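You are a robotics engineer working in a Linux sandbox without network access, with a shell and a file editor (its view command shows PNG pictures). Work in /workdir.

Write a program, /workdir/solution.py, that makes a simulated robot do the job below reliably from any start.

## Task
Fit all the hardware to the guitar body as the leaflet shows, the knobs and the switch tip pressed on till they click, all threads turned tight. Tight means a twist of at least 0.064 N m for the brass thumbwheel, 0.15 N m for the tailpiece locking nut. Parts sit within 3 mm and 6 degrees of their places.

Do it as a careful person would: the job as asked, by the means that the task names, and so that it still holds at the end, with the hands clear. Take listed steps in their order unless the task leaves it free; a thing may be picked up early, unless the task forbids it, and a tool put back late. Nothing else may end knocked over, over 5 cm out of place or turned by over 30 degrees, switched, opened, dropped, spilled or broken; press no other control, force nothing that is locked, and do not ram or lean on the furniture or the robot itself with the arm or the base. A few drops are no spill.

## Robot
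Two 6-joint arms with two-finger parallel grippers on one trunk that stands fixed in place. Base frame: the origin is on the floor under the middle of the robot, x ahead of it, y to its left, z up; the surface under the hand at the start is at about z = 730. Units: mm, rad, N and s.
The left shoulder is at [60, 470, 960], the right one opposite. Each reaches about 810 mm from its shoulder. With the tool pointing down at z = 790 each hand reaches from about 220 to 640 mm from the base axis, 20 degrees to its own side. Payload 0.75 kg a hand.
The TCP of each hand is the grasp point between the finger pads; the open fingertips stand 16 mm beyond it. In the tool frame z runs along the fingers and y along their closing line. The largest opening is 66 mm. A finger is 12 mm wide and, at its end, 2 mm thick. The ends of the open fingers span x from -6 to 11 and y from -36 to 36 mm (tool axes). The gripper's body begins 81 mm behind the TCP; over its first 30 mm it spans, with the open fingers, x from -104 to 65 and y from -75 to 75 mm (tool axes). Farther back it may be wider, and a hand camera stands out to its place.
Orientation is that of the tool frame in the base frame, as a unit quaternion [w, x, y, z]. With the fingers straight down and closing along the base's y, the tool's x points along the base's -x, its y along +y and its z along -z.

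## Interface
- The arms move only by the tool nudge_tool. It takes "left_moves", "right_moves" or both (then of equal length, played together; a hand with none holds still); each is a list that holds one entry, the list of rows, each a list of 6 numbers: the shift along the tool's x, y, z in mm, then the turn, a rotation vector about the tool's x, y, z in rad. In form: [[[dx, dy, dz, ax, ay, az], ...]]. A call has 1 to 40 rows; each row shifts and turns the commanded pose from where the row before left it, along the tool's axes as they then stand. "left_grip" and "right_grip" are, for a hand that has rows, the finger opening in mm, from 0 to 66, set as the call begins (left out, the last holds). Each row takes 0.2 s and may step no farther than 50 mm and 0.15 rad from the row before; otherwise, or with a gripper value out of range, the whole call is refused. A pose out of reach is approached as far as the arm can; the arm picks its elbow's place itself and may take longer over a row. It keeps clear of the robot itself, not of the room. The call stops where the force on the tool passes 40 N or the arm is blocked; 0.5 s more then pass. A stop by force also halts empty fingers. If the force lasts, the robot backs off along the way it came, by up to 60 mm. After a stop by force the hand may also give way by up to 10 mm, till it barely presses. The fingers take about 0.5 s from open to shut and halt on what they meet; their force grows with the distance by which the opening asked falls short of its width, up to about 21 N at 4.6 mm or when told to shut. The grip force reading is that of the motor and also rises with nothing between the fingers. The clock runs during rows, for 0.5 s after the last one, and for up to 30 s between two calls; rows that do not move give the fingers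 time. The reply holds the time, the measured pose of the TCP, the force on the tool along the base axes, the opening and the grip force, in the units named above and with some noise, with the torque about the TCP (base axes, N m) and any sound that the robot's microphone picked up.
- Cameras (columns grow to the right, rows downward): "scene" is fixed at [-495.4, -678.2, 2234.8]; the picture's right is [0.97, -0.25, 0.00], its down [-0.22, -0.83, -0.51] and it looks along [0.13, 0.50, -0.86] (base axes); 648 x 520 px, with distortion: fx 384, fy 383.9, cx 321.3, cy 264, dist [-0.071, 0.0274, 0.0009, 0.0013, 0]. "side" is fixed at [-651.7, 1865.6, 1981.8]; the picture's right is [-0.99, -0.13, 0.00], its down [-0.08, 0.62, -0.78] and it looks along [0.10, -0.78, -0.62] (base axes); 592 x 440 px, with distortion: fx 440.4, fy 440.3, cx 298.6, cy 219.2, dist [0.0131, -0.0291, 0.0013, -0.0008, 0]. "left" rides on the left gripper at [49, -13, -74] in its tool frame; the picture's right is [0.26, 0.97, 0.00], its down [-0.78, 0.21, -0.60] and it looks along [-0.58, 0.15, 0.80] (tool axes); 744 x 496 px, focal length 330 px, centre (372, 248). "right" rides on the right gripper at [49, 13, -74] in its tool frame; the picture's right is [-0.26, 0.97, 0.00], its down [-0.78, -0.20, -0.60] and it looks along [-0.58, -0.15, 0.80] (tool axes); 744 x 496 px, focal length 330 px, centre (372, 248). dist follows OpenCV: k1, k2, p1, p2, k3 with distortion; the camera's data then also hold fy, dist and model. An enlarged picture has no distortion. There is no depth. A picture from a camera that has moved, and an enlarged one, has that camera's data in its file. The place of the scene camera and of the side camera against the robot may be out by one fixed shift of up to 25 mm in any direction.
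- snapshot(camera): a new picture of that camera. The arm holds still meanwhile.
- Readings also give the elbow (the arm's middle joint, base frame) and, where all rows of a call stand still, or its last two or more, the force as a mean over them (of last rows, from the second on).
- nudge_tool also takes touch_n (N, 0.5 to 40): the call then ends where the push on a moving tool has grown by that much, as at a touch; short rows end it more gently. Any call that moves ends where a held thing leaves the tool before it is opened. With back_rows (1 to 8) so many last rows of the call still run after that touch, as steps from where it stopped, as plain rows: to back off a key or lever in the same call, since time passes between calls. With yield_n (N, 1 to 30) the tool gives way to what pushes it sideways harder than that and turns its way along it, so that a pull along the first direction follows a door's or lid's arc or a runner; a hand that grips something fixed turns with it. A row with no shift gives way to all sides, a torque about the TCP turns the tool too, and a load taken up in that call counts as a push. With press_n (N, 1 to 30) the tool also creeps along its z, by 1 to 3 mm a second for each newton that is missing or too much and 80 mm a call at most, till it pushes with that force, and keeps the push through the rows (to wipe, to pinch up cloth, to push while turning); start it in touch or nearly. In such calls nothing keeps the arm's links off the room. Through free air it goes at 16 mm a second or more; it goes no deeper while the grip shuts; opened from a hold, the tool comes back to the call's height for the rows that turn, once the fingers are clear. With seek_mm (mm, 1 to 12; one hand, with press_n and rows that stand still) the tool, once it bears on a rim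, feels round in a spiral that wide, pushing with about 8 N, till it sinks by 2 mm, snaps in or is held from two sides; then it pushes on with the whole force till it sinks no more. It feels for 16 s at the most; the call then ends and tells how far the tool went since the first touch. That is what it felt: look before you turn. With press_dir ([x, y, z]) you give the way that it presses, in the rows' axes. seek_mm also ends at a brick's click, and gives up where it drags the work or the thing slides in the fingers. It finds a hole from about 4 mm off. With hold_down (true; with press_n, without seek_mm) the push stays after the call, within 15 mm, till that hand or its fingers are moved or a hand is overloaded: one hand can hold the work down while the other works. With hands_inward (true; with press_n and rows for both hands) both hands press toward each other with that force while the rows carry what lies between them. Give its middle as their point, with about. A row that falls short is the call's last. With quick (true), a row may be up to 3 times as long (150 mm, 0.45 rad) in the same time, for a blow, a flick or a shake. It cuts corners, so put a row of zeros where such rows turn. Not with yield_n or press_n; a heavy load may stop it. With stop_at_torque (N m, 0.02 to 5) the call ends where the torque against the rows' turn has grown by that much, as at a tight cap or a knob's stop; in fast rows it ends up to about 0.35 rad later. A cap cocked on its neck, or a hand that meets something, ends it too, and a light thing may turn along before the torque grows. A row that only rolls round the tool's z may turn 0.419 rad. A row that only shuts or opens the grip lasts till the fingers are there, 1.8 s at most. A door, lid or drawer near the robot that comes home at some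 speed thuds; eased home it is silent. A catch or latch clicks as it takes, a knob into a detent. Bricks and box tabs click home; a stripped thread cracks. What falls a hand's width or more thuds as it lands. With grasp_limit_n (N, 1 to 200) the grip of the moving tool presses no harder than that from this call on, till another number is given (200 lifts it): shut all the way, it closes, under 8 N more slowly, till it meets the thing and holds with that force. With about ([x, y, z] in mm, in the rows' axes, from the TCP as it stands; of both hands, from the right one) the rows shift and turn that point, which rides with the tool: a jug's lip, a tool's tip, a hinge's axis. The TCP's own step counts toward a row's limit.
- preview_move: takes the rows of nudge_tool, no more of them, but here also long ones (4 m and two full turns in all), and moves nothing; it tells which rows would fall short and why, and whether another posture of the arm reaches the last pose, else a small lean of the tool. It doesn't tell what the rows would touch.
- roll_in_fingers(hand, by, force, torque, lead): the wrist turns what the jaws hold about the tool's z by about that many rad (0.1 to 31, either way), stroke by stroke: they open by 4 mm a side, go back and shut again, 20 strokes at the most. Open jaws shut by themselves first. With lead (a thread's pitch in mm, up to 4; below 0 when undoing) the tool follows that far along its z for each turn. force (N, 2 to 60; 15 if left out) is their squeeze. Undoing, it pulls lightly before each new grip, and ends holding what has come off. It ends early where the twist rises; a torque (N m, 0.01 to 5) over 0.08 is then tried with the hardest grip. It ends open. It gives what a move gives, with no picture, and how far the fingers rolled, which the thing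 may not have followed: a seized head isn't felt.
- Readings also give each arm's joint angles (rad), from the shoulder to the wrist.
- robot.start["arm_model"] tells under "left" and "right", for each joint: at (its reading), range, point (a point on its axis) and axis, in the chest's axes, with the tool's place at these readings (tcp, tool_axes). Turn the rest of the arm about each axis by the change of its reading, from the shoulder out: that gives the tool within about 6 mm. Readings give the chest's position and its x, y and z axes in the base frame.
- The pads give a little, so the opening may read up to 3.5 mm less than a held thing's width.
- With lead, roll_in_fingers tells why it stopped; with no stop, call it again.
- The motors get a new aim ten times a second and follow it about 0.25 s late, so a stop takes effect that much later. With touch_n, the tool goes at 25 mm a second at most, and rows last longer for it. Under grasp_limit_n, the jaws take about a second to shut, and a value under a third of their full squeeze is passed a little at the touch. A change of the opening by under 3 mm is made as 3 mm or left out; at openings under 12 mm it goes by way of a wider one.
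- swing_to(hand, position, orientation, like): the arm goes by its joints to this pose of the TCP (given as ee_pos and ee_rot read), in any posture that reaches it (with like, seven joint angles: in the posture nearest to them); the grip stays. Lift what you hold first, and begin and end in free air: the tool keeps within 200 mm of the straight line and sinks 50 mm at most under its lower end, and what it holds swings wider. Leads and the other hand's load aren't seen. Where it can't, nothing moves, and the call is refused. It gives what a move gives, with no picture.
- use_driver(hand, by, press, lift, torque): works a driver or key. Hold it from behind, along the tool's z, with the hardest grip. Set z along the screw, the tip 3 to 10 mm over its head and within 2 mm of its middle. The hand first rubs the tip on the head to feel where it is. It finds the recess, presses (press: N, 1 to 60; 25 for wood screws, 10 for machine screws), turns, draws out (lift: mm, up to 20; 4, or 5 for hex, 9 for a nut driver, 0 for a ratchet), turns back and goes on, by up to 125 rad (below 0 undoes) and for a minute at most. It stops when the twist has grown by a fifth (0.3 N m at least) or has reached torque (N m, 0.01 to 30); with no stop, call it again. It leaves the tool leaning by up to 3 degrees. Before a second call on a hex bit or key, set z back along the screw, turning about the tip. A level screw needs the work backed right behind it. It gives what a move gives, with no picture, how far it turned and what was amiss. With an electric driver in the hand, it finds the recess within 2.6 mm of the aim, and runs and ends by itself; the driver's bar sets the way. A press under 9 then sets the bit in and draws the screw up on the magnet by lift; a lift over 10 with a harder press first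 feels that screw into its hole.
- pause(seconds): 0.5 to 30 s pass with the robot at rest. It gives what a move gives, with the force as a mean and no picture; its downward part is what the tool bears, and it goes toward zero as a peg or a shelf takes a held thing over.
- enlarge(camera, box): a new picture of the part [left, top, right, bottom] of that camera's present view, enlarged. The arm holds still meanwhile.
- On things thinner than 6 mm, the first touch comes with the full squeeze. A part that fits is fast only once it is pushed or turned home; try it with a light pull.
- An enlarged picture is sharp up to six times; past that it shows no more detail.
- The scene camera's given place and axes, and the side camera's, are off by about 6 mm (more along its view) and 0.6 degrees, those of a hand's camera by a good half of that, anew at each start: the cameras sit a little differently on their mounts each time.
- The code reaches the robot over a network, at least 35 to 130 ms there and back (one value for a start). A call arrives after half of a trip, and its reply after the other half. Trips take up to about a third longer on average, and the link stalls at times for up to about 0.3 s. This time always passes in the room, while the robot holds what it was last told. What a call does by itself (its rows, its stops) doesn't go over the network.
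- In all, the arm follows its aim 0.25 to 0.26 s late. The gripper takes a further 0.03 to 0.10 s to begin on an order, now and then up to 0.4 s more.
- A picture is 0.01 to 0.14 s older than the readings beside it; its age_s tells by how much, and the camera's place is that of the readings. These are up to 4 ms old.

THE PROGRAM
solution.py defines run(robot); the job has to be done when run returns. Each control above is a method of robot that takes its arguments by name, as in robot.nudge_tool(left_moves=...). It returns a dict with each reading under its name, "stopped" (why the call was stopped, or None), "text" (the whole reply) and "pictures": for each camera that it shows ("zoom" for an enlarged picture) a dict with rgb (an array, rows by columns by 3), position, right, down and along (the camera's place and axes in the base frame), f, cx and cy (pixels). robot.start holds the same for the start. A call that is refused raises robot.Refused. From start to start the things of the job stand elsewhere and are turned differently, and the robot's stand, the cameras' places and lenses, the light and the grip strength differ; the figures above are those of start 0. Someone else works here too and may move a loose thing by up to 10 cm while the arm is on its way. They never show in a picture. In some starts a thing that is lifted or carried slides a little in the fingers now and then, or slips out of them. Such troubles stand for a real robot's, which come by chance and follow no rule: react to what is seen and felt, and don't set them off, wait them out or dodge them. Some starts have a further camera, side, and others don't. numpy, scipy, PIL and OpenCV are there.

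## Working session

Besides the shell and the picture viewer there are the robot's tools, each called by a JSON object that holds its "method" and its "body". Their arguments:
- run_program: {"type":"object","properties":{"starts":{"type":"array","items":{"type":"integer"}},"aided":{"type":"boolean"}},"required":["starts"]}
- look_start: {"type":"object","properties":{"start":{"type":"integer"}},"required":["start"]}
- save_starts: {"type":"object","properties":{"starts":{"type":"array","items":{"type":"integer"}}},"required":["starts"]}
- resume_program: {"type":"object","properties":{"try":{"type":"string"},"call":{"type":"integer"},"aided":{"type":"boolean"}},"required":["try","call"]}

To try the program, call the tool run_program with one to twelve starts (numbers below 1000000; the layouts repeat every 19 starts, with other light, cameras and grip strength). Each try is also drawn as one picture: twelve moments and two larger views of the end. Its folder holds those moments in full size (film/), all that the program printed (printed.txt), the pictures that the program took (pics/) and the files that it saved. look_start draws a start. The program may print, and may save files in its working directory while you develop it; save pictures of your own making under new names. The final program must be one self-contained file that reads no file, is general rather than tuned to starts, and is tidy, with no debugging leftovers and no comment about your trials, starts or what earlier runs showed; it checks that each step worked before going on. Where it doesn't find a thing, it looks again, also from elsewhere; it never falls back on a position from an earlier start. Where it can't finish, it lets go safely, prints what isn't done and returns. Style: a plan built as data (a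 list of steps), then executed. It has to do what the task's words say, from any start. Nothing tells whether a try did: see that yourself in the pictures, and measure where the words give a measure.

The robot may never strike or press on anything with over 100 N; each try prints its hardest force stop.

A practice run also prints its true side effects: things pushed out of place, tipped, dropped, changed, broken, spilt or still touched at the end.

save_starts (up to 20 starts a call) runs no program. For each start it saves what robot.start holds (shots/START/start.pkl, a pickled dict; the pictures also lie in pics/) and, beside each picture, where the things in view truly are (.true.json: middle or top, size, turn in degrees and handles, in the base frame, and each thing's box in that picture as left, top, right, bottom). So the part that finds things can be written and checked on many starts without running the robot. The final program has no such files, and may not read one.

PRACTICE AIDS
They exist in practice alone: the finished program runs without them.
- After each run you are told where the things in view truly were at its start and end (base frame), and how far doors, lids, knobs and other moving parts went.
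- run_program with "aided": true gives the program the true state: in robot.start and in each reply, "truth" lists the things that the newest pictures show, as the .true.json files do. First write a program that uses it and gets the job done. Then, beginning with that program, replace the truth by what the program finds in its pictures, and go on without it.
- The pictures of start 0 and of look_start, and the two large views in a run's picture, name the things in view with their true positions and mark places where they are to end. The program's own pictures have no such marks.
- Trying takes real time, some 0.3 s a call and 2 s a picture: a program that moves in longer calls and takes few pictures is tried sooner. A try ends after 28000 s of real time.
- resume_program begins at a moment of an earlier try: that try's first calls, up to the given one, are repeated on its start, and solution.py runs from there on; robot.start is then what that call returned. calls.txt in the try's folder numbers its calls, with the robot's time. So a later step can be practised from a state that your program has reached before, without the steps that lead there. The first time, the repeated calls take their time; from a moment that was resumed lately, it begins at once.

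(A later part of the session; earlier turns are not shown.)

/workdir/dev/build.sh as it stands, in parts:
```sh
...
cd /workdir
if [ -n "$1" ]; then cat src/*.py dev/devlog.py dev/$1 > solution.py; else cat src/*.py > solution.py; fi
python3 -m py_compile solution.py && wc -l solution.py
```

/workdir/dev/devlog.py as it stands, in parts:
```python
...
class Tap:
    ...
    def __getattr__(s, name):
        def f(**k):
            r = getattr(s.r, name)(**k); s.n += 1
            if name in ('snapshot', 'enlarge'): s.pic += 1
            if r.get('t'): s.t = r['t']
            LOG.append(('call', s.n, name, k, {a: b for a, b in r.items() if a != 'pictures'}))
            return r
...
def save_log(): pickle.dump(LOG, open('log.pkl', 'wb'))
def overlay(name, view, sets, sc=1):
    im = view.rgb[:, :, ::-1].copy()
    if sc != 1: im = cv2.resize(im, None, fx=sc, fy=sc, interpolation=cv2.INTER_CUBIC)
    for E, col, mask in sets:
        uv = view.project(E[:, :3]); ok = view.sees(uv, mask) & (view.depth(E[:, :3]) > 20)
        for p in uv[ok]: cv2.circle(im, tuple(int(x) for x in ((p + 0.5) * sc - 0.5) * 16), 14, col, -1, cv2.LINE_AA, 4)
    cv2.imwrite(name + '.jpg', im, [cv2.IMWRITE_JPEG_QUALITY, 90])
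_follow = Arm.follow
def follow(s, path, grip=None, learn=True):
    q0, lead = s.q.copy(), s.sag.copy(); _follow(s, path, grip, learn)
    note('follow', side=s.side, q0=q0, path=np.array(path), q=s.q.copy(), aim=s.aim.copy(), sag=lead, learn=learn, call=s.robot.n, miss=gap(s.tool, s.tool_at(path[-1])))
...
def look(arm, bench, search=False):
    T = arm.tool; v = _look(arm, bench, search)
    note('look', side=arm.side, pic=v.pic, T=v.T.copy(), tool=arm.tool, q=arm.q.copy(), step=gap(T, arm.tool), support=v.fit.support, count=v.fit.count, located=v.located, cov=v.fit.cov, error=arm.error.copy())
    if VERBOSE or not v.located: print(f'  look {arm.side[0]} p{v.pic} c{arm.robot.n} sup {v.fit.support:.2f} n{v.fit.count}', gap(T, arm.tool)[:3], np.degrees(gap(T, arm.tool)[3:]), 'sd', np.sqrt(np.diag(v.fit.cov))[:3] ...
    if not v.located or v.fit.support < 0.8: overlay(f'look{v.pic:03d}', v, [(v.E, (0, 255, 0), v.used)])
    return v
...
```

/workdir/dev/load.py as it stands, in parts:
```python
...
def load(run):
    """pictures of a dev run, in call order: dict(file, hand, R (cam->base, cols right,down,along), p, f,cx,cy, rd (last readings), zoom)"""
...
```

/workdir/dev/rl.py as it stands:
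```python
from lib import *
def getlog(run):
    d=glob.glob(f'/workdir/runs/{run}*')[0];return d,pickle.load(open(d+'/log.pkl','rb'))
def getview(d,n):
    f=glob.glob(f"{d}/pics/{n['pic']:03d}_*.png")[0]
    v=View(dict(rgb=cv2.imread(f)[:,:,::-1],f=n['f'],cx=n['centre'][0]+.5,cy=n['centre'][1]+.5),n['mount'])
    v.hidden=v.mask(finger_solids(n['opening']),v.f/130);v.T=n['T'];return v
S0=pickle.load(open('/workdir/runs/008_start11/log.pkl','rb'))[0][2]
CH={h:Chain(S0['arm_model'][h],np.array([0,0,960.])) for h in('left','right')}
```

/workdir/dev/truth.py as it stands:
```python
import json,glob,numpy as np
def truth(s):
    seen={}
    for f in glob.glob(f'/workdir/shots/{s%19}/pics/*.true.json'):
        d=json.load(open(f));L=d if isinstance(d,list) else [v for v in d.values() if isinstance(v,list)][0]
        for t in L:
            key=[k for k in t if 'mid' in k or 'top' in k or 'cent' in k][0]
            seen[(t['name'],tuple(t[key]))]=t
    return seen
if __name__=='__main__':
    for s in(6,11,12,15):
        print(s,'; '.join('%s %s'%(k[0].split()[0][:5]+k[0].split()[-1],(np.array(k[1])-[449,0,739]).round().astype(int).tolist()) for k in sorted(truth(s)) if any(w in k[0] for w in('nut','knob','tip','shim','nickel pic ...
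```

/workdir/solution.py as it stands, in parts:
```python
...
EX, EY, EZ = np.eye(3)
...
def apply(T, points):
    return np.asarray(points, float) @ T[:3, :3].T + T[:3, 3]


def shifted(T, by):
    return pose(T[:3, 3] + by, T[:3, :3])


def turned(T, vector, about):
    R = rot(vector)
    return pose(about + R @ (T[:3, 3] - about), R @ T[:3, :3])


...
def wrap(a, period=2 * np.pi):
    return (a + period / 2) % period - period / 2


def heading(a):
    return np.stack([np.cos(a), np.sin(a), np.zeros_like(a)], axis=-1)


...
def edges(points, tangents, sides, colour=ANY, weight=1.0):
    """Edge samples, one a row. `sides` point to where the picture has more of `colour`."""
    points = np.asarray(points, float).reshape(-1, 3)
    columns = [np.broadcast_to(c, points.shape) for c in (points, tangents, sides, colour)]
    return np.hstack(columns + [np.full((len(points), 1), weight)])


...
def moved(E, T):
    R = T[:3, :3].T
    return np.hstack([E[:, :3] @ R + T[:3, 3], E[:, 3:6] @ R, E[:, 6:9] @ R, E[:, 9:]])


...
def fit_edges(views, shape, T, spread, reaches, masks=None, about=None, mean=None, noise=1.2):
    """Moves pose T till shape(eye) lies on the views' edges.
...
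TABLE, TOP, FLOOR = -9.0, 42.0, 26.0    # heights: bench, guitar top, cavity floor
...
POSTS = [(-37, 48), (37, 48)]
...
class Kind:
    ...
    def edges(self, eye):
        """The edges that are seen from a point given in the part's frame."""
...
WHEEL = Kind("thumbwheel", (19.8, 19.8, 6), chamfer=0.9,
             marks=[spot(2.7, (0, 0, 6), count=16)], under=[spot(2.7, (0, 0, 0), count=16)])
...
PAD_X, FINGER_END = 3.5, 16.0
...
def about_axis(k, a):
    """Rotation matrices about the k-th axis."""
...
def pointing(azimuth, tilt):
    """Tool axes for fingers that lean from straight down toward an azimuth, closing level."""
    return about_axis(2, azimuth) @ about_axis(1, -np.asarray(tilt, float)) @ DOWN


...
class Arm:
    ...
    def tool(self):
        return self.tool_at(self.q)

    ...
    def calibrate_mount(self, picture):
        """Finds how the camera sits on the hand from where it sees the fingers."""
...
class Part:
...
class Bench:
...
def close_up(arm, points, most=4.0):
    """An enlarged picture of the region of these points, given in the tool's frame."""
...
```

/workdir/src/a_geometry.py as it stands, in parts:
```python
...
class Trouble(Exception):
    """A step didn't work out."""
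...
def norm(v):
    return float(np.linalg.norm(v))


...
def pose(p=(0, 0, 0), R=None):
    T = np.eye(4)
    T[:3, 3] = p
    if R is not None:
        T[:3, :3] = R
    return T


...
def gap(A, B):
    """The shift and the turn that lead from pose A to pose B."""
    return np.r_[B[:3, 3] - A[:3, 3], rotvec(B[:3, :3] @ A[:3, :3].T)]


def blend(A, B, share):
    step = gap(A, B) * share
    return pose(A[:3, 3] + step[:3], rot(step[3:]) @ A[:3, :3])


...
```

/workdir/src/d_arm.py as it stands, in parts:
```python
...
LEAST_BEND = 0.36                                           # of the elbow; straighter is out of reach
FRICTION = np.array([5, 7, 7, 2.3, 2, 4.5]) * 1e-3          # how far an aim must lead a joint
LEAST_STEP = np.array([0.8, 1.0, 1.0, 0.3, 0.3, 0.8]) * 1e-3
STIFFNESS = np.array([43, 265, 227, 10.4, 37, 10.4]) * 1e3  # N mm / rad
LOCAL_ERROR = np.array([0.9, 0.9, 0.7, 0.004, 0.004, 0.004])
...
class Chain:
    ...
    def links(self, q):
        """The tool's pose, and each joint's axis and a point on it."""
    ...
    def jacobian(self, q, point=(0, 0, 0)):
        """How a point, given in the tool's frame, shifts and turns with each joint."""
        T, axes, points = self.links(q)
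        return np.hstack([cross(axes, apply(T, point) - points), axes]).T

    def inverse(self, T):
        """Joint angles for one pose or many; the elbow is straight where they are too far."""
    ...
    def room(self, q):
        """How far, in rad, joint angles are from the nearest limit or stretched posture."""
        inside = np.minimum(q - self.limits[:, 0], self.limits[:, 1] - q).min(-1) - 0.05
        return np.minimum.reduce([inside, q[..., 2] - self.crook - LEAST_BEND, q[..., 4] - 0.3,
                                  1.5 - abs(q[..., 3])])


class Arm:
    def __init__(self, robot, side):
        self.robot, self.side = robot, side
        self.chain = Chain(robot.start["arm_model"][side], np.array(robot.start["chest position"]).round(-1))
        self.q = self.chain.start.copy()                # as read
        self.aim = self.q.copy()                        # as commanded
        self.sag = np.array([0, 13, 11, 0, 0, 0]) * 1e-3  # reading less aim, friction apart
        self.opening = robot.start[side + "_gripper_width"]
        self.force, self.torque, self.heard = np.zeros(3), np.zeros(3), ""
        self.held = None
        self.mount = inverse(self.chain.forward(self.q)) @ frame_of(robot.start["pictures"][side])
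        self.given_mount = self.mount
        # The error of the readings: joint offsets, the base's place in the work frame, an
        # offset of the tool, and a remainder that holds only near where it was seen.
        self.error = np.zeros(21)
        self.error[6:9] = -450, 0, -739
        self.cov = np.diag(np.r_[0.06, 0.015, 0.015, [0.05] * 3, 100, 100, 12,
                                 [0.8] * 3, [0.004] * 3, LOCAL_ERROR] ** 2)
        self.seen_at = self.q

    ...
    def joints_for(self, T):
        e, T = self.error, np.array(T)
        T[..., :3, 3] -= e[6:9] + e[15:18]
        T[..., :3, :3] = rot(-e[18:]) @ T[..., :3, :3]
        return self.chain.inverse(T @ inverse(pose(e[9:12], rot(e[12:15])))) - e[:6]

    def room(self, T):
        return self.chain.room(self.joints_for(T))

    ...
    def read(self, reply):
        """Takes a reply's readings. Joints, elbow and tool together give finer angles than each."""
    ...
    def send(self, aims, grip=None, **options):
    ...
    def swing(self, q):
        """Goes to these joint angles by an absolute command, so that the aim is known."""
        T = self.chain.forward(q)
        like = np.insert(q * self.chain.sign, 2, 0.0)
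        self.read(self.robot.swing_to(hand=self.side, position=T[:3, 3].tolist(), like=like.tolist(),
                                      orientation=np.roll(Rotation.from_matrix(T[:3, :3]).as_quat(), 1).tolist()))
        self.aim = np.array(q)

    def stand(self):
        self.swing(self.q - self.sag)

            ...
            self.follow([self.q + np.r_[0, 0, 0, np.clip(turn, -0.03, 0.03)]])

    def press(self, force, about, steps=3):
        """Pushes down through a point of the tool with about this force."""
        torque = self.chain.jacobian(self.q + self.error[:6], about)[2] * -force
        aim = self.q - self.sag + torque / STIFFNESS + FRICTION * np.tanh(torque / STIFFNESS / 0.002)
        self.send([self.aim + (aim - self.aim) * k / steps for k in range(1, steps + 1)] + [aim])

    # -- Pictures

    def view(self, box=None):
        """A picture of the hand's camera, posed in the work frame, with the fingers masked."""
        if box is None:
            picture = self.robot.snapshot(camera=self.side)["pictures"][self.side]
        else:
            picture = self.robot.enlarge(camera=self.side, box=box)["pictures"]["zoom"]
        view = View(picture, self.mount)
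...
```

```bash
cd /workdir/dev; cat > sid.py <<'E'
from rl import *
np.set_printoptions(precision=1,formatter={'float':lambda x:'%6.1f'%x})
ch=CH['left']
for run in ('014_start7','014_start1'):
    d,L=getlog(run);groups=[]
    for e in L:
        if e[0]=='new':groups.append([])
        if e[0]=='s':groups[-1].append(e[1])
    for g in groups:
        q=np.array([s['q'] for s in g]);aim=np.array([s['aim'] for s in g]);t=np.array([s['t'] for s in g])
        tau=np.array([ch.jacobian(s['q']).T@np.r_[s['F'],s['M']*1000] for s in g])
        e=-tau/STIFFNESS*1000; a=(aim-q)*1000
        rest=np.array([s['kind']=='rest' for s in g])
        print(run,q[0].round(2).tolist())
        print('  sag(mean e - (aim-q))',(e-a)[rest].mean(0),' sd',(e-a)[rest].std(0))
        print('  band (95% |e|)       ',np.percentile(abs(e[rest]),95,axis=0))
        i=np.flatnonzero(rest[1:]&rest[:-1])+1
        v=(q[i]-q[i-1])*1000/(t[i]-t[i-1])[:,None];em=(e[i]+e[i-1])/2
        print('  1/rate s             ',(em*em).sum(0)/(v*em).sum(0), ' |v| rms',np.sqrt((v*v).mean(0)), 'dt',np.median(t[i]-t[i-1]))
        if len(sys.argv)>1 and g is groups[0]:
            for k in range(25):print(g[k]['kind'],'%.1f'%t[k],(q[k]-q[0])*1000,'|',a[k],'|',e[k])
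E
python3 sid.py 1
```

```text
014_start7 [-0.64, 0.46, 1.63, 0.0, 1.08, -0.05]
  sag(mean e - (aim-q)) [  -1.1   15.2    9.3   -0.0   -3.0   -1.4]  sd [   1.5    7.8    5.1   10.5   31.4    5.7]
  band (95% |e|)        [   7.5    4.5   12.2   16.3   48.7   12.4]
  1/rate s              [  28.8   23.7   22.9 -696.3 -848.2  135.5]  |v| rms [   0.2    0.3    0.4    0.2    0.2    0.2] dt 1.6000000000000085
swing 5.2 [   0.0    0.0    0.0    0.0    0.0    0.0] | [   1.2   -4.7  -19.7   -1.7   -2.5    7.8] | [  -5.9   -0.3  -11.6    7.4  -51.8   13.3]
rest 7.4 [   0.4    2.9   -5.1   -0.1   -1.9    0.1] | [   0.8   -7.6  -14.6   -1.5   -0.6    7.7] | [  -2.9   -2.2  -12.5   13.2  -49.3   11.3]
rest 9.6 [   0.4    3.0   -5.5   -0.2   -2.2    0.1] | [   0.8   -7.8  -14.2   -1.5   -0.3    7.7] | [  -1.0   -0.6   -9.6   14.0  -41.3   13.4]
rest 11.8 [   0.4    3.3   -6.4   -0.0   -2.2    0.1] | [   0.8   -8.1  -13.3   -1.6   -0.3    7.7] | [  -0.6   -0.4   -8.0   11.1  -34.7   12.5]
rest 14.1 [   0.7    4.3   -7.4   -0.3   -2.0    0.5] | [   0.5   -9.1  -12.3   -1.4   -0.5    7.3] | [  -0.6    0.2   -6.7   10.3  -30.4    7.6]
rest 16.3 [   0.7    4.3   -7.4   -0.3   -2.0    0.5] | [   0.5   -9.1  -12.3   -1.4   -0.5    7.3] | [  -3.4   -0.1   -6.7    7.7  -29.6    9.5]
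rest 18.5 [   0.9    4.6   -7.7   -0.4   -1.9    2.2] | [   0.3   -9.3  -11.9   -1.3   -0.6    5.6] | [  -0.0    0.7   -5.1   12.0  -24.2    7.6]
step 19.5 [   0.2   15.4  -13.7    0.3   -3.5    2.4] | [   1.2   -6.3  -17.0    2.6   -0.7    3.9] | [   1.7   -2.3  -13.0   19.6  -52.4   15.3]
rest 21.1 [   0.2   15.7  -14.1    0.3   -4.0    2.4] | [   1.2   -6.6  -16.6    2.6   -0.1    3.9] | [  -0.6   -2.1  -12.6   14.0  -50.5   11.4]
rest 22.8 [   0.1   16.2  -15.1    0.3   -4.1    2.4] | [   1.3   -7.1  -15.6    2.5    0.0    3.9] | [  -0.1   -1.3  -11.0   11.8  -45.4    7.5]
step 23.9 [   1.0   16.3  -14.4   -1.6   -4.3    5.9] | [   7.4  -23.8   -3.7   -4.9    4.1    2.7] | [  11.8   -0.5    9.6   15.1   43.2   -0.9]
rest 25.5 [   1.1   16.2  -14.0   -1.5   -4.0    5.9] | [   7.3  -23.7   -4.1   -4.9    3.8    2.7] | [   7.5    0.8   10.1   -1.8   41.3   -7.5]
rest 27.1 [   1.7   15.6  -12.9   -1.8   -4.3    6.1] | [   6.7  -23.1   -5.2   -4.7    4.1    2.5] | [   5.4    0.8    9.2   -2.6   38.1   -5.6]
step 28.1 [   1.8   15.4  -12.9   -3.5   -4.1    5.9] | [  -4.4  -11.3  -12.9    1.4   -1.6    0.0] | [  -1.6   -1.4   -5.7  -18.3  -22.2   -9.4]
rest 29.8 [   1.6   15.8  -13.8   -3.4   -3.8    6.2] | [  -4.2  -11.6  -11.9    1.3   -1.9   -0.3] | [  -4.4   -0.8   -6.9  -21.9  -28.7  -10.4]
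rest 31.4 [   1.1   15.9  -14.1   -3.2   -4.0    6.1] | [  -3.7  -11.7  -11.6    1.0   -1.7   -0.2] | [  -3.9   -0.9   -6.2  -20.5  -25.1  -12.4]
step 32.4 [  -0.4   15.4  -10.6   -3.4   -5.1   13.2] | [  -5.0  -27.5   -1.4   -0.5    2.5    4.2] | [  -0.3   -0.2   11.2   -4.7   50.2    3.1]
rest 34.0 [  -0.7   15.1   -9.7   -3.7   -5.2   13.1] | [  -4.6  -27.2   -2.3   -0.2    2.6    4.2] | [  -4.9    0.3   10.9  -10.3   46.3    6.0]
rest 35.6 [  -1.5   14.2   -8.7   -3.3   -5.4   12.9] | [  -3.8  -26.2   -3.2   -0.7    2.8    4.4] | [  -3.6   -0.1    9.8   -3.8   43.1    5.9]
step 36.7 [   7.0   14.7   -9.5   -4.1   -7.3   14.3] | [   4.3  -12.5   -8.9    0.1    1.9    2.9] | [   5.4   -0.0   -2.2    5.3  -12.2    5.1]
rest 38.3 [   7.6   15.5  -10.1   -4.4   -7.0   14.4] | [   3.7  -13.3   -8.3    0.5    1.5    2.7] | [   5.2    1.1   -1.2    8.6  -11.3    6.9]
rest 39.9 [   7.9   15.6  -10.1   -4.5   -7.1   14.0] | [   3.4  -13.4   -8.3    0.6    1.6    3.1] | [   4.5    1.4   -1.2   10.7  -11.0    7.8]
step 40.9 [   8.0   15.2   -9.0   -3.2   -2.4   14.4] | [  -6.5  -31.8   -6.8    4.3    1.0    1.7] | [ -12.8   -3.0    5.4   -9.0   33.6    6.5]
rest 42.5 [   8.2   13.7   -8.3   -3.5   -2.7   14.4] | [  -6.6  -30.2   -7.6    4.6    1.2    1.6] | [  -7.5   -4.4    3.8   -0.8   32.8    5.5]
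rest 44.1 [   7.8   13.0   -8.3   -3.5   -2.5   14.7] | [  -6.2  -29.6   -7.6    4.6    1.1    1.3] | [  -7.7   -3.8    4.2   -3.7   32.0    4.6]
014_start7 [-0.78, 1.08, 0.53, -0.01, 1.26, 0.01]
  sag(mean e - (aim-q)) [  -0.6   18.7   17.6   -0.0    1.4    2.6]  sd [   2.6    9.0   15.8    7.9   47.3    4.9]
  band (95% |e|)        [   9.1    8.0   15.3   17.3   93.9   12.5]
  1/rate s              [  71.2 -214.5   40.1   64.5 -2187.2 -830.5]  |v| rms [   0.1    0.3    0.5    0.2    0.3    0.0] dt 1.6000000000000085
014_start7 [-0.72, 0.15, 2.18, 0.0, 0.84, -1.21]
  sag(mean e - (aim-q)) [   2.2   14.6    6.7   -4.7   12.2    1.7]  sd [   2.8    6.1    2.6   11.2   21.3    6.4]
  band (95% |e|)        [   8.2    4.8   10.2   23.0   38.0   12.5]
  1/rate s              [  72.8   24.3   23.2  431.9  672.9  201.9]  |v| rms [   0.2    0.3    0.4    0.2    0.2    0.3] dt 1.5999999999999943
014_start7 [-0.74, 0.36, 2.04, 0.8, 1.06, -2.25]
  sag(mean e - (aim-q)) [  -1.7   12.2    4.7   -1.7   -4.9    0.0]  sd [  11.8    5.5    2.9   29.5   22.4    5.8]
  band (95% |e|)        [  24.1    6.2    9.1   50.0   34.7   13.1]
  1/rate s              [  90.4   15.4   19.0 -43839.0 -315.1  199.3]  |v| rms [   0.3    0.3    0.4    0.2    0.2    0.2] dt 1.6999999999999886
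014_start7 [-0.67, 0.53, 1.61, -0.59, 0.98, 1.65]
  sag(mean e - (aim-q)) [   0.2   16.0    6.7   -0.9   -2.6    0.4]  sd [  12.0    6.1    3.6   23.2   28.4    5.6]
  band (95% |e|)        [  21.3    3.5   11.3   44.5   47.1   13.7]
  1/rate s              [ 361.2   63.1   26.1 -815.6 1327.2   60.0]  |v| rms [   0.1    0.2    0.3    0.2    0.1    0.4] dt 1.6000000000000227
014_start7 [-0.61, 0.95, 0.87, -0.0, 1.85, -0.0]
  sag(mean e - (aim-q)) [  -0.6   18.0    1.0    3.1  -17.8    0.2]  sd [   1.9    7.4    7.8    8.0   32.3    6.0]
  band (95% |e|)        [   6.4    4.9   13.7   15.8   62.2   12.6]
  1/rate s              [  25.3  -89.8   30.6 3144.6 -564.5  132.7]  |v| rms [   0.2    0.4    0.4    0.3    0.3    0.2] dt 1.6999999999999886
014_start1 [-0.64, 0.46, 1.62, -0.0, 1.08, -0.05]
  sag(mean e - (aim-q)) [  -0.1   16.8    9.0   -1.0    4.3    1.1]  sd [   2.0    7.3    4.9   11.8   29.2    6.2]
  band (95% |e|)        [   8.3    3.7   11.8   24.2   51.2   12.4]
  1/rate s              [  96.0   21.0   22.9 -2273.1 -2016.8  841.3]  |v| rms [   0.1    0.3    0.4    0.1    0.1    0.1] dt 1.6000000000000014
swing 5.0 [   0.0    0.0    0.0    0.0    0.0    0.0] | [  -2.7   -4.3   -7.3    2.7   -5.3    1.8] | [ -11.1    5.0    1.1  -11.4  -12.0    4.8]
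rest 7.2 [   0.4    3.3   -0.3   -0.6   -2.7    0.2] | [  -3.2   -7.6   -7.0    3.3   -2.6    1.7] | [  -1.1    2.6   -2.0   -2.1  -18.9    0.0]
rest 9.3 [  -0.4    4.2   -0.5   -0.0   -2.6   -0.1] | [  -2.4   -8.5   -6.7    2.7   -2.8    1.9] | [   0.1    2.4   -2.0    1.8  -17.2    1.0]
rest 11.5 [  -0.4    4.4   -0.4   -0.0   -2.8   -0.1] | [  -2.4   -8.7   -6.9    2.7   -2.6    1.9] | [  -0.3    2.2   -1.9    2.8  -17.7    3.9]
rest 13.9 [  -0.6    4.8   -0.1   -0.1   -3.1   -0.1] | [  -2.2   -9.1   -7.2    2.8   -2.2    1.9] | [  -1.7    1.8   -2.2   -1.6  -17.2    1.0]
rest 16.1 [  -0.6    5.0    0.1   -0.1   -3.3   -0.1] | [  -2.2   -9.3   -7.4    2.8   -2.0    1.9] | [   0.2    1.9   -1.8   -2.3  -15.3   -0.9]
rest 18.3 [  -0.6    5.3    0.1   -0.1   -3.5   -0.1] | [  -2.2   -9.6   -7.4    2.8   -1.9    1.9] | [   0.8    1.8   -1.9    4.1  -15.3    0.9]
step 19.3 [  -0.4   19.5   -3.9    4.4   -2.8    0.3] | [  -2.0   -9.9  -14.3    2.8   -4.2    0.0] | [  -9.9   -2.1  -12.8    0.2  -50.8   12.3]
rest 20.9 [  -0.4   19.5   -4.5    4.6   -3.3    0.2] | [  -2.0   -9.9  -13.7    2.7   -3.7    0.1] | [  -1.2   -2.1  -13.3   14.3  -52.6   11.3]
rest 22.5 [  -0.5   19.8   -5.6    4.5   -3.0    0.2] | [  -2.0  -10.2  -12.6    2.7   -4.0    0.1] | [  -1.2   -1.5  -11.8   13.1  -48.1   12.4]
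step 23.5 [  -0.4   19.5   -2.2    4.8   -5.9    0.2] | [   4.9  -26.6   -3.5   -6.9    2.8    2.4] | [  -1.0    0.1   11.6   -0.1   50.2    2.9]
rest 25.1 [  -0.3   19.3   -2.1    4.5   -5.7    0.3] | [   4.8  -26.4   -3.7   -6.6    2.6    2.3] | [   0.8    0.1   10.5    2.9   45.2    5.9]
rest 26.7 [  -0.3   18.6   -0.9    4.6   -6.2    0.3] | [   4.8  -25.7   -4.8   -6.6    3.1    2.3] | [   3.8    0.0    9.8    1.6   43.1    1.1]
step 27.7 [  -0.8   17.5   -0.0    4.6   -9.8   -0.2] | [  -5.6  -12.9  -13.3   -2.3    1.2    0.1] | [  -8.8    0.3   -0.6  -25.2   -6.0  -12.5]
rest 29.3 [  -1.3   17.5   -0.2    4.8   -9.9    0.0] | [  -5.1  -12.9  -13.1   -2.5    1.4   -0.1] | [  -8.1    0.2   -1.3  -23.9   -9.0  -12.5]
rest 30.9 [  -1.6   17.8   -0.3    4.5  -10.4   -0.0] | [  -4.8  -13.2  -13.0   -2.3    1.8   -0.1] | [  -8.2   -0.0   -0.9  -28.1   -5.3  -11.4]
step 31.9 [  -3.3   17.6   -0.3    2.8   -1.1    5.1] | [  -5.9  -29.2    0.7   -2.3   -4.3    6.2] | [  -9.0   -0.9    7.9  -12.6   39.8    9.9]
rest 33.5 [  -3.4   16.9    0.4    2.4   -0.7    5.1] | [  -5.8  -28.5    0.0   -1.9   -4.7    6.2] | [  -8.4   -0.7    8.1  -10.0   40.2   10.8]
rest 35.0 [  -3.5   16.7    0.5    2.3   -0.5    5.1] | [  -5.7  -28.4   -0.0   -1.8   -4.9    6.2] | [  -6.0   -1.7    6.5  -13.0   34.2    6.1]
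step 36.0 [   1.0   15.8    1.9    2.5   -8.5    7.2] | [   6.4  -13.2   -7.9   -2.0    0.2    3.9] | [   3.1    2.2    5.3    3.9   14.5    4.0]
rest 37.6 [   1.7   16.7    1.5    2.2   -8.1    7.4] | [   5.7  -14.1   -7.5   -1.8   -0.2    3.7] | [   7.0    2.1    5.2   11.5   14.4    4.9]
rest 39.2 [   1.8   16.7    1.8    2.1   -8.3    7.0] | [   5.6  -14.1   -7.7   -1.7   -0.0    4.1] | [   5.0    2.0    5.0    6.1   12.8    1.1]
step 40.2 [   1.7   13.8    1.8    2.5   -7.6    7.3] | [  -4.0  -29.9   -5.2    3.0    3.2    2.7] | [  -0.7   -1.3   10.1   14.3   47.8   11.4]
rest 41.8 [   1.6   13.2    2.6    2.5   -8.0    7.3] | [  -4.0  -29.4   -6.1    3.0    3.6    2.7] | [  -6.2   -1.3   11.5   -0.3   53.6    6.6]
rest 43.4 [   2.0   11.5    4.1    1.8   -8.3    7.5] | [  -4.4  -27.6   -7.5    3.7    3.9    2.6] | [  -4.2   -1.1   10.8    3.9   50.5    6.6]
014_start1 [-0.78, 1.08, 0.53, -0.0, 1.27, 0.01]
  sag(mean e - (aim-q)) [   0.7   22.1    7.0    1.2   -7.3    1.6]  sd [   2.6   10.5   11.1    7.6   58.8    4.8]
  band (95% |e|)        [   9.1    9.1   18.1   13.9  102.3   11.1]
  1/rate s              [  38.4 -115.9   38.6  425.8 -8496.6   89.4]  |v| rms [   0.2    0.3    0.4    0.2    0.2    0.2] dt 1.6000000000000085
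014_start1 [-0.72, 0.15, 2.18, -0.0, 0.84, -1.21]
  sag(mean e - (aim-q)) [   1.4   15.1    6.6   -5.7   12.4    2.6]  sd [   2.2    5.4    3.7   11.3   23.3    6.3]
  band (95% |e|)        [   8.2    5.0   11.3   19.8   42.2   15.9]
  1/rate s              [  39.8   16.1   23.0  236.1 -302.0  239.0]  |v| rms [   0.2    0.3    0.4    0.3    0.4    0.3] dt 1.5999999999999943
014_start1 [-0.74, 0.36, 2.04, 0.8, 1.07, -2.25]
  sag(mean e - (aim-q)) [  -1.4   12.1    6.6   -1.3   -5.0    2.0]  sd [  11.8    5.4    2.8   28.7   23.8    4.5]
  band (95% |e|)        [  23.9    6.3    9.6   46.0   38.5   14.4]
  1/rate s              [ 308.2   17.2   16.1 1588.7 -834.9   92.3]  |v| rms [   0.2    0.4    0.4    0.3    0.3    0.3] dt 1.6000000000000227
014_start1 [-0.67, 0.53, 1.61, -0.58, 0.99, 1.65]
  sag(mean e - (aim-q)) [   2.3   15.8    6.6   -1.9   -6.6    1.3]  sd [  11.9    6.1    4.2   22.0   28.0    5.3]
  band (95% |e|)        [  21.7    3.5   11.0   47.6   45.9   12.1]
  1/rate s              [ 162.2   35.8   25.1  312.2  349.7  220.3]  |v| rms [   0.1    0.2    0.4    0.2    0.2    0.2] dt 1.6000000000000227
014_start1 [-0.61, 0.95, 0.86, -0.01, 1.85, 0.0]
  sag(mean e - (aim-q)) [   0.0   18.4    6.1    4.4  -11.9   -1.2]  sd [   1.5    6.2    5.3    9.3   30.4    5.7]
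  band (95% |e|)        [   7.7    7.0   14.7   18.1   66.4   13.2]
  1/rate s              [  29.4  102.8   24.3  997.5 3059.5 1272.7]  |v| rms [   0.2    0.2    0.4    0.2    0.2    0.1] dt 1.6000000000000227
```

```bash
cd /workdir/dev; cat > sid2.py <<'E'
from rl import *
np.set_printoptions(precision=1,formatter={'float':lambda x:'%6.1f'%x})
ch=CH['left'];G=[[] for _ in range(6)]
for run in ('014_start7','014_start1'):
    d,L=getlog(run);i=-1
    for e in L:
        if e[0]=='new':i+=1;G[i].append([])
        if e[0]=='s':G[i][-1].append(e[1])
for gg in G:
    up=[[] for _ in range(6)];dn=[[] for _ in range(6)];A=[];B=[]
    for g in gg:
        for k in range(1,len(g)):
            if g[k]['kind']=='step':
                dq=(g[k]['q']-g[k-1]['q'])*1000;a=(g[k]['aim']-g[k]['q'])*1000
                for j in range(6):
                    if dq[j]>1.5:up[j].append(a[j])
                    if dq[j]<-1.5:dn[j].append(a[j])
    q=gg[0][0]['q'];T,ax,pt=ch.links(q)
    print(q.round(2).tolist(),'reach elbow %.0f wrist %.0f tool %.0f'%tuple(np.hypot(*(p-pt[0])[:2]) for p in(pt[2],pt[3],T[:3,3])))
    u=np.array([np.mean(x) for x in up]);v=np.array([np.mean(x) for x in dn])
    print('  sag ',-(u+v)/2,' band',(u-v)/2);print('  sd up',np.array([np.std(x) for x in up]),' sd dn',np.array([np.std(x) for x in dn]),[len(x)+len(y) for x,y in zip(up,dn)])
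    J=np.linalg.inv(ch.jacobian(q))[:,:3];print('  noise .8 predicts',np.linalg.norm(J,axis=1)*800)
E
python3 sid2.py
```

```text
[-0.64, 0.46, 1.63, 0.0, 1.08, -0.05] reach elbow 187 wrist 448 tool 442
  sag  [  -0.1   18.0    8.4    0.2   -0.5   -1.2]  band [   5.7   11.1    4.9    0.6   -1.2    3.5]
  sd up [   1.0    2.1    1.5    1.7    3.0    2.1]  sd dn [   0.6    0.6    3.5    2.3    1.8    4.2] [8, 9, 7, 11, 18, 11]
  noise .8 predicts [   1.8    2.6    4.0    0.1    2.7    1.8]
[-0.78, 1.08, 0.53, -0.01, 1.26, 0.01] reach elbow 292 wrist 592 tool 646
  sag  [   0.6   21.0   11.2   -0.6    1.1    0.8]  band [   4.5    1.9   -1.4   -0.0   -3.7    2.9]
  sd up [   1.2    8.6    8.9    1.3    4.2    2.5]  sd dn [   0.8   11.5    7.6    1.5    7.2    2.8] [13, 11, 23, 17, 25, 13]
  noise .8 predicts [   1.4    8.0   15.9    0.4    8.2    1.4]
[-0.72, 0.15, 2.18, 0.0, 0.84, -1.21] reach elbow 103 wrist 322 tool 316
  sag  [   1.8   13.4    6.5   -1.3    0.8    5.2]  band [   5.0    7.6    6.4   -1.3   -0.4    1.5]
  sd up [   2.8    1.4    1.7    1.7    2.4    2.5]  sd dn [   1.5    2.6    1.2    0.9    3.5    4.2] [15, 13, 19, 17, 19, 19]
  noise .8 predicts [   2.5    2.9    3.2    0.1    2.9    2.4]
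[-0.74, 0.36, 2.04, 0.8, 1.06, -2.25] reach elbow 162 wrist 364 tool 362
  sag  [   0.5   14.4    6.1   -4.0   -3.2    2.3]  band [   6.0    8.1    5.5    0.7   -0.1    3.3]
  sd up [   0.6    1.2    2.8    1.9    1.6    3.3]  sd dn [   1.3    2.2    1.0    2.0    2.5    3.3] [12, 9, 11, 17, 18, 14]
  noise .8 predicts [   2.2    2.7    3.3    1.5    2.2    2.6]
[-0.67, 0.53, 1.61, -0.59, 0.98, 1.65] reach elbow 202 wrist 455 tool 483
  sag  [  -0.2    nan    6.2    5.2    1.1    0.1]  band [   5.6    nan    5.3   -0.3   -0.8    3.6]
  sd up [   1.0    1.2    3.5    1.5    2.7    3.8]  sd dn [   1.0    nan    1.1    1.5    3.9    2.8] [10, 3, 9, 7, 20, 18]
  noise .8 predicts [   1.8    2.6    4.1    1.0    2.4    2.3]
[-0.61, 0.95, 0.87, -0.0, 1.85, -0.0] reach elbow 278 wrist 570 tool 470
  sag  [  -0.7   25.3    6.0    0.8   -1.2   -1.7]  band [   5.0    8.7    3.5    0.9   -1.4    3.5]
  sd up [   1.2    6.4    4.2    1.0    3.5    2.0]  sd dn [   1.2    4.1    5.0    1.4    4.2    0.9] [10, 7, 19, 12, 19, 11]
  noise .8 predicts [   1.4    4.2    8.0    0.7    4.3    1.4]
numpy/_core/fromnumeric.py:3860: RuntimeWarning: Mean of empty slice.
  return _methods._mean(a, axis=axis, dtype=dtype,
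numpy/_core/_methods.py:144: RuntimeWarning: invalid value encountered in scalar divide
  ret = ret.dtype.type(ret / rcount)
numpy/_core/_methods.py:222: RuntimeWarning: Degrees of freedom <= 0 for slice
  ret = _var(a, axis=axis, dtype=dtype, out=out, ddof=ddof,
numpy/_core/_methods.py:180: RuntimeWarning: invalid value encountered in divide
  arrmean = um.true_divide(arrmean, div, out=arrmean,
numpy/_core/_methods.py:214: RuntimeWarning: invalid value encountered in scalar divide
  ret = ret.dtype.type(ret / rcount)
```

```bash
cd /workdir
python3 - <<'E'
s=open('src/d_arm.py').read()
s=s.replace('''FRICTION = np.array([5, 7, 7, 2.3, 2, 4.5]) * 1e-3          # how far an aim must lead a joint
LEAST_STEP = np.array([0.8, 1.0, 1.0, 0.3, 0.3, 0.8]) * 1e-3
''','''FRICTION = np.array([5, 8, 5.5, 1, 0.7, 3.8]) * 1e-3        # how far an aim must lead a joint
LEAST_STEP = np.array([1.5, 1.5, 1.5, 0, 0, 1.5]) * 1e-3
DROOP = np.array([0, 40, 29, 150, 45, 0]) * 1e-6            # for each mm of the hand's lever
''')
s=s.replace('''        self.sag = np.array([0, 13, 11, 0, 0, 0]) * 1e-3  # reading less aim, friction apart
''','''        self.slack = np.zeros(6)                        # droop beyond the expected one
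''')
a=s.index('    def stand(self):');b=s.index('    # -- Pictures')
s=s[:a]+'''    def holding(self, q):
        """The aim that holds the joints at these angles with no load on their friction."""
        return q + DROOP * self.chain.jacobian(q, (0, 0, -130))[2] - self.slack

    def stand(self):
        try:
            self.swing(self.holding(self.q))
        except self.robot.Refused:
            self.aim = self.q.copy()

    def rest(self, rows=1):
        self.send([self.aim] * rows)

    def grip(self, opening, force=200):
        self.send([self.aim], grip=opening, grasp_limit_n=force)

    # -- Moves

    def follow(self, path, grip=None, learn=0.3):
        """Leads the joints through these angles, each by what its friction takes."""
        aims, last, way = [], self.q, np.zeros(6)
        for q in path:
            moves = abs(q - last) > np.where(np.sign(q - last) == way, 0, LEAST_STEP)
            way, last = np.where(moves, np.sign(q - last), way), np.where(moves, q, last)
            aims.append(self.holding(last) + way * FRICTION)
        self.send(aims + aims[-1:], grip)
        self.slack += learn * np.clip(self.q - last, -0.01, 0.01) * abs(way)

    def line(self, T, step=12.0, about=(0, 0, 0)):
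        """Joint angles along a straight way from here to pose T, easing out at its end."""
        pivot = pose(about)
        start, goal = self.tool @ pivot, T @ pivot
        way = gap(start, goal)
        count = int(np.ceil(1.5 * max(norm(way[:3]) / step, norm(way[3:]) / 0.13, 0.1)))
        shares = np.arange(1, count + 1) / count
        shares = 1.5 * shares - 0.5 * shares ** 3
        path = self.joints_for([blend(start, goal, s) @ inverse(pivot) for s in shares])
        if self.chain.room(path).min() < -0.2 or abs(np.diff(np.vstack([self.q, path]), axis=0)).max() > 1.0:
            raise Trouble(f"the {self.side} arm can't reach there")
        # The wrist makes up for waist and elbow moves that are too small to be made well.
        idle = (abs(path - self.q).max(0) < 0.004) & np.array([1, 0, 1, 0, 0, 0], bool)
        J = self.chain.jacobian(self.q, about)[[0, 1, 2, 5]]
        path[:, ~idle] += (path - self.q)[:, idle] @ (np.linalg.pinv(J[:, ~idle]) @ J[:, idle]).T
        path[:, idle] = self.q[idle]
        return path

    def move(self, T, step=12.0, about=(0, 0, 0), **how):
        self.follow(self.line(T, step, about), **how)

    def press(self, force, about, steps=3):
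        """Pushes down through a point of the tool with about this force."""
        bend = -force * self.chain.jacobian(self.q + self.error[:6], about)[2] / STIFFNESS
        aim = self.holding(self.q) + bend + FRICTION * np.tanh(bend / 0.002)
        self.send([self.aim + (aim - self.aim) * k / steps for k in range(1, steps + 1)] + [aim])

'''+s[b:]
open('src/d_arm.py','w').write(s)
s=open('dev/devlog.py').read()
s=s.replace("def follow(s, path, grip=None, learn=True):\n    q0, lead = s.q.copy(), s.sag.copy()","def follow(s, path, grip=None, learn=0.3):\n    q0, lead = s.q.copy(), s.slack.copy()")
s+='''
def sounds(arm):
    return [l for l in arm.heard.split('\\n') if not l.startswith(('left', 'right', 'chest', 't:'))]
def keep(name, robot, *things):
    arms = [t for t in things if isinstance(t, Arm)]
    for a in arms: a.robot = None
    pickle.dump(things, open(f'/workdir/dev/state_{name}.pkl', 'wb'))
    for a in arms: a.robot = robot
    print('KEPT', name, 'at call', robot.n)
def back(name, robot):
    things = pickle.load(open(f'/workdir/dev/state_{name}.pkl', 'rb'))
    for t in things:
        if isinstance(t, Arm): t.robot = robot
    return things
'''
open('dev/devlog.py','w').write(s)
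E
cat > /tmp/t.py <<'E'
from rl import *
for q in ([-0.64,0.46,1.63,0.0,1.08,-0.05],[-0.78,1.08,0.53,-0.01,1.26,0.01],[-0.72,0.15,2.18,0.0,0.84,-1.21],[-0.74,0.36,2.04,0.8,1.06,-2.25],[-0.67,0.53,1.61,-0.59,0.98,1.65],[-0.61,0.95,0.87,-0.0,1.85,-0.0]):
    print(-1000*DROOP*CH['left'].jacobian(np.array(q),(0,0,-130))[2])
E
cd dev; PYTHONPATH=$PYTHONPATH:. python3 /tmp/t.py; head -5 ../runs/014_start1/calls.txt; python3 -c "
from truth import *
for s in (1,):
    for k,t in sorted(truth(s).items()): print(k[0],(np.array(k[1])-[449,50,739]).round(1).tolist(),{a:b for a,b in t.items() if a not in('name','middle','box')})
"
```

```text
[ 0.   17.8   7.5  -0.   -0.09  0.  ]
[ 0.   24.44  9.23  0.1   0.84  0.  ]
[ 0.   12.77  6.25  0.   -0.09 -0.  ]
[ 0.   14.23  5.64 -4.42 -1.3   0.  ]
[ 0.   18.5   7.52  4.07 -0.18 -0.  ]
[ 0.   21.37  7.41 -0.   -1.58  0.  ]
1 2.3 s swing_to
2 3.5 s nudge_tool
3 5.0 s swing_to
4 7.2 s nudge_tool
5 9.3 s nudge_tool
black tone knob [-180.0, 180.0, 3.0] {'centre': [269.0, 230.0, 742.0], 'size': [24.0, 24.0, 14.0], 'yaw': 148.0, 'tilt': 27, 'foot_top_z': [728.0, 755.0]}
black tone knob [42.0, 388.0, -2.0] {'centre': [491.0, 438.0, 737.0], 'size': [24.0, 24.0, 14.0], 'yaw': -24.0, 'tilt': 0, 'foot_top_z': [730.0, 744.0]}
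brass thumbwheel [33.0, 288.0, 10.0] {'centre': [482.0, 338.0, 749.0], 'size': [20.0, 20.0, 6.0], 'yaw': 90.0, 'tilt': 0, 'foot_top_z': [746.0, 752.0]}
brass thumbwheel [33.0, 340.0, 10.0] {'centre': [482.0, 390.0, 749.0], 'size': [20.0, 20.0, 6.0], 'yaw': 90.0, 'tilt': 0, 'foot_top_z': [746.0, 752.0]}
maple pickup shim [-156.0, -338.0, 4.0] {'centre': [293.0, -288.0, 743.0], 'size': [37.0, 69.0, 8.0], 'yaw': -62.0, 'tilt': 0, 'foot_top_z': [739.0, 747.0]}
maple pickup shim [-110.0, -258.0, 4.0] {'centre': [339.0, -208.0, 743.0], 'size': [37.0, 69.0, 8.0], 'yaw': -90.0, 'tilt': 0, 'foot_top_z': [739.0, 747.0]}
nickel pickup [-11.0, -360.0, 10.0] {'centre': [438.0, -310.0, 749.0], 'size': [38.0, 70.0, 20.0], 'yaw': -170.0, 'tilt': 0, 'foot_top_z': [739.0, 759.0]}
nickel pickup [2.0, -276.0, 10.0] {'centre': [451.0, -226.0, 749.0], 'size': [38.0, 70.0, 20.0], 'yaw': 95.0, 'tilt': 0, 'foot_top_z': [739.0, 759.0]}
pickup surround [101.0, -334.0, 11.0] {'centre': [550.0, -284.0, 750.0], 'size': [46.0, 90.0, 8.0], 'yaw': -90.0, 'tilt': 0, 'foot_top_z': [746.0, 754.0]}
pickup surround [101.0, -258.0, 11.0] {'centre': [550.0, -208.0, 750.0], 'size': [46.0, 90.0, 8.0], 'yaw': -90.0, 'tilt': 0, 'foot_top_z': [746.0, 754.0]}
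six-saddle bridge [83.0, 290.0, 13.0] {'centre': [532.0, 340.0, 752.0], 'size': [14.0, 88.0, 13.0], 'yaw': 0.0, 'tilt': 0, 'foot_top_z': [746.0, 759.0]}
tailpiece bar [129.0, 290.0, 15.0] {'centre': [578.0, 340.0, 754.0], 'size': [19.0, 101.0, 16.0], 'yaw': 0.0, 'tilt': 0, 'foot_top_z': [746.0, 762.0]}
tailpiece locking nut [-19.0, 276.0, 6.0] {'centre': [430.0, 326.0, 745.0], 'size': [18.0, 18.0, 12.0], 'yaw': 90.0, 'tilt': 0, 'foot_top_z': [739.0, 751.0]}
tailpiece locking nut [-19.0, 369.0, 6.0] {'centre': [430.0, 419.0, 745.0], 'size': [18.0, 18.0, 12.0], 'yaw': -149.0, 'tilt': 0, 'foot_top_z': [739.0, 751.0]}
white volume knob [-158.0, 252.0, 7.0] {'centre': [291.0, 302.0, 746.0], 'size': [24.0, 24.0, 14.0], 'yaw': 179.0, 'tilt': 0, 'foot_top_z': [739.0, 753.0]}
white volume knob [-67.0, 351.0, 7.0] {'centre': [382.0, 401.0, 746.0], 'size': [24.0, 24.0, 14.0], 'yaw': -45.0, 'tilt': 0, 'foot_top_z': [739.0, 753.0]}
```

```bash
cd /workdir; cat > dev/mech.py <<'E'
VERBOSE = False
def lift_to(arm, T, grip=None):
    q1 = arm.joints_for(T); n = int(np.ceil(1.5*max(abs(q1-arm.q).max()/0.13, norm(gap(arm.tool,T)[:3])/40)))+1
    assert arm.chain.room(q1) > -0.1, q1
    s = np.arange(1,n+1)/n; s = s*s*(3-2*s)
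    arm.follow([arm.q+(q1-arm.q)*k for k in s], grip, learn=0.1)
def up(arm, z=110):
    T = arm.tool
    if T[2,3] < z: arm.move(shifted(T, (z-T[2,3])*EZ), 25, learn=0.1)
def tool_over(point, az, tilt=0, x=PAD_X):
    G = pose(R=pointing(az,tilt)); return shifted(G, np.array(point,float)-apply(G,(x,0,16)))
def boot(robot):
    bench = Bench(); L, R = Arm(robot,'left'), Arm(robot,'right')
    for A in (L,R): A.calibrate_mount(robot.start['pictures'][A.side])
    park(R); park(L); return bench, L, R
def park(A):
    A.swing(A.chain.inverse(pose((300,400*np.sign(A.chain.shoulder[1]),1000), pointing(0,0))))
def wake(A, bench):
    s = np.sign(A.chain.shoulder[1])
    A.swing(A.chain.inverse(pose((330,150 if s>0 else -40,1080), pointing(-0.25*s,0)))); A.grip(0)
    look(A, bench, True)
    for p,a,t in (((-90,150,260),-0.9,0.1),((-20,150,200),-1.6,0.),((-40,120,200),0.6,-0.1),((-40,200,160),-0.3,0.4)):
        lift_to(A, pose(np.array(p)*(1,s,1),pointing(a*s,t))); look(A,bench)
def inhand(A, tag=None):
    part = A.held; K = part.kind
    z = close_up(A, apply(part.T, K.corners)); z.T = A.mount
    f = fit_edges([z], K.edges, part.T, [1.5,.7,1.0,.02,.06,.01], (16,10,6,4,3,2), about=apply(part.T,K.middle))
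    print('  in hand', gap(part.T,f.T)[:3], np.degrees(gap(part.T,f.T)[3:]), '%.2f'%f.support); part.T = f.T
    overlay(f'hand{z.pic:03d}', z, [(moved(K.edges(apply(inverse(f.T),z.T[:3,3])),f.T),(0,255,0),None)])
def pick(A, bench, part, az, tip, tilt=0, x=PAD_X, spread=[3,3,.7,.01,.01,.05]):
    K = part.kind; up(A)
    def goal():
        a = az
        if not K.round:
            a = np.arctan2(part.T[1,0],part.T[0,0]); a = az+wrap(a-az,np.pi)
        return tool_over(apply(part.T,(0,0,tip)), a, tilt, x)
    lift_to(A, shifted(goal(), 100*EZ), grip=min(K.width+16,66)); A.move(shifted(goal(), (25+K.height)*EZ)); v = look(A,bench)
    z = close_up(A, apply(inverse(A.tool)@part.T, K.corners))
    f = fit_edges([v], K.edges, part.T, spread, (10,6,4,3)); f = fit_edges([v,z], K.edges, f.T, spread, (6,4,3,2), mean=part.T); print(K.name, f.T[:3,3], '%.2f'%f.support); part.T = f.T
    overlay(f'part{z.pic:03d}', z, [(moved(K.edges(apply(inverse(f.T),z.T[:3,3])),f.T),(0,255,0),None)])
    g = goal(); A.move(shifted(g,4*EZ), 8); A.move(g, 3); print('  miss', gap(g,A.tool)[:3])
    before = A.tool
    A.grip(0); print('  width', A.opening, 'moved', gap(before,A.tool)[:3]); part.T = inverse(A.tool)@part.T; A.held = part
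    part.T[1,3] -= apply(part.T,K.middle)[1]
    A.move(shifted(A.tool, 22*EZ), 5); inhand(A); up(A)
def seat_for(A, xyz, az):
    """pose of the held part, upright at xyz, with the tool's azimuth about az"""
    part = A.held
    if not part.kind.round:
        c = [pose(xyz, about_axis(2,a)) for a in (0,np.pi)]
        return max(c, key=lambda S: -(S@inverse(part.T))[:3,0]@heading(np.array(az)))
    G = inverse(part.T); a = np.arctan2(G[1,1],G[0,1])-np.pi/2
    return pose(xyz, about_axis(2,az-a))
def insert(A, bench, xy, top, az, first=3.0, need=1.2, tries=12):
    part = A.held
    at = lambda h, off=np.zeros(3): shifted(seat_for(A,(*xy,top),az),h*EZ+off)@inverse(part.T); P = lambda: part.T[:3,3]
    where = lambda: (A.tool@part.T)[:3,3]-(*xy,top)
    lift_to(A, at(50)); A.move(at(10)); look(A,bench); inhand(A)
    for k in range(tries):
        A.move(at(3),4,P()); a = where()
        A.move(at(-first),2,P(),learn=0); b = where(); print('  peck',k,a,b,A.force,sounds(A))
        if b[2] < -need: return True
        A.move(at(7),6,P(),learn=0.1)
        if k%3==2: look(A,bench); inhand(A)
def sink(A, xy, z, az, forces=(2,4)):
    part = A.held; where = lambda: (A.tool@part.T)[:3,3]-(*xy,0)
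    while where()[2] > z+1:
        h = where()[2]; goal = max(z, h-4)
        A.move(seat_for(A,(*xy,goal),az)@inverse(part.T),2,part.T[:3,3],learn=0); print('  sink',where(),A.force,sounds(A))
        if where()[2] > h-1: break
    for f in forces: A.press(f, part.T[:3,3]); print('  press',f,where(),A.force,sounds(A))
def release(A, bench, extra=8):
    part = A.held; part.T = A.tool@part.T; A.held = None
    A.send([A.holding(A.q)]); A.grip(min(66,part.kind.width+extra)); A.move(shifted(A.tool,25*EZ),6)
    v = look(A,bench); K = part.kind
    z = close_up(A, apply(inverse(A.tool)@part.T, K.corners))
    f = fit_edges([z], K.edges, part.T, [1,1,3,.05,.05,.03], (16,10,6,4,3,2)); part.T = f.T
    print('  left at', f.T[:3,3], np.degrees(f.T[:2,2]), '%.2f'%f.support)
    overlay(f'left{z.pic:03d}', z, [(moved(K.edges(apply(inverse(f.T),z.T[:3,3])),f.T),(0,255,0),None)])
def twist(A, xy, by, push=0., step=0.13):
    """turns the tool clockwise (seen from above) about an upright axis"""
    T = A.tool; n = int(np.ceil(abs(by)/step))
    path = A.joints_for([shifted(turned(T, -EZ*by*k/n, np.r_[xy,0.]), -push*k/n*EZ) for k in range(1,n+1)])
    assert A.chain.room(path).min() > -0.1
    A.follow(path, learn=0)
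    return path[-1]
def run(robot):
    try: body(Tap(robot))
    except Exception: traceback.print_exc(file=__import__('sys').stdout)
    save_log()
E
cat > dev/x4.py <<'E'
def body(robot):
    bench, L, R = boot(robot); wake(L, bench)
    w = Part(WHEEL, pose((33,288,7))); pick(L, bench, w, -0.5, 0.3, x=2)
    xy = POSTS[0]
    insert(L, bench, xy, TOP+20.5, 1.5); sink(L, xy, 44, 1.5)
    keep('wheel1', robot, bench, L, R, w)
    for stroke in range(7):
        for k in range(4):
            q = twist(L, xy, 1.1, 0.3)
            print(stroke, k, (L.tool@w.T)[:3,3]-(*xy,0), 'lag %.1f'%((L.aim[5]-L.q[5])*1000), 'Mz', L.torque[2], L.force, sounds(L))
        inhand(L)
        L.send([L.holding(L.q)]); L.grip(28); twist(L, xy, -4.4); print('  back', (L.tool@w.T)[:3,3]-(*xy,0), L.torque[2]); L.grip(0)
E
cat > dev/build.sh <<'E'
#!/bin/bash
# build.sh [dev scripts]: concatenates src (+ dev logging + scripts) into solution.py
cd /workdir
if [ -n "$1" ]; then (cat src/*.py dev/devlog.py; cd dev; cat "$@") > solution.py; else cat src/*.py > solution.py; fi
python3 -m py_compile solution.py && wc -l solution.py
E
dev/build.sh mech.py x4.py
```

```text
1058 solution.py
```

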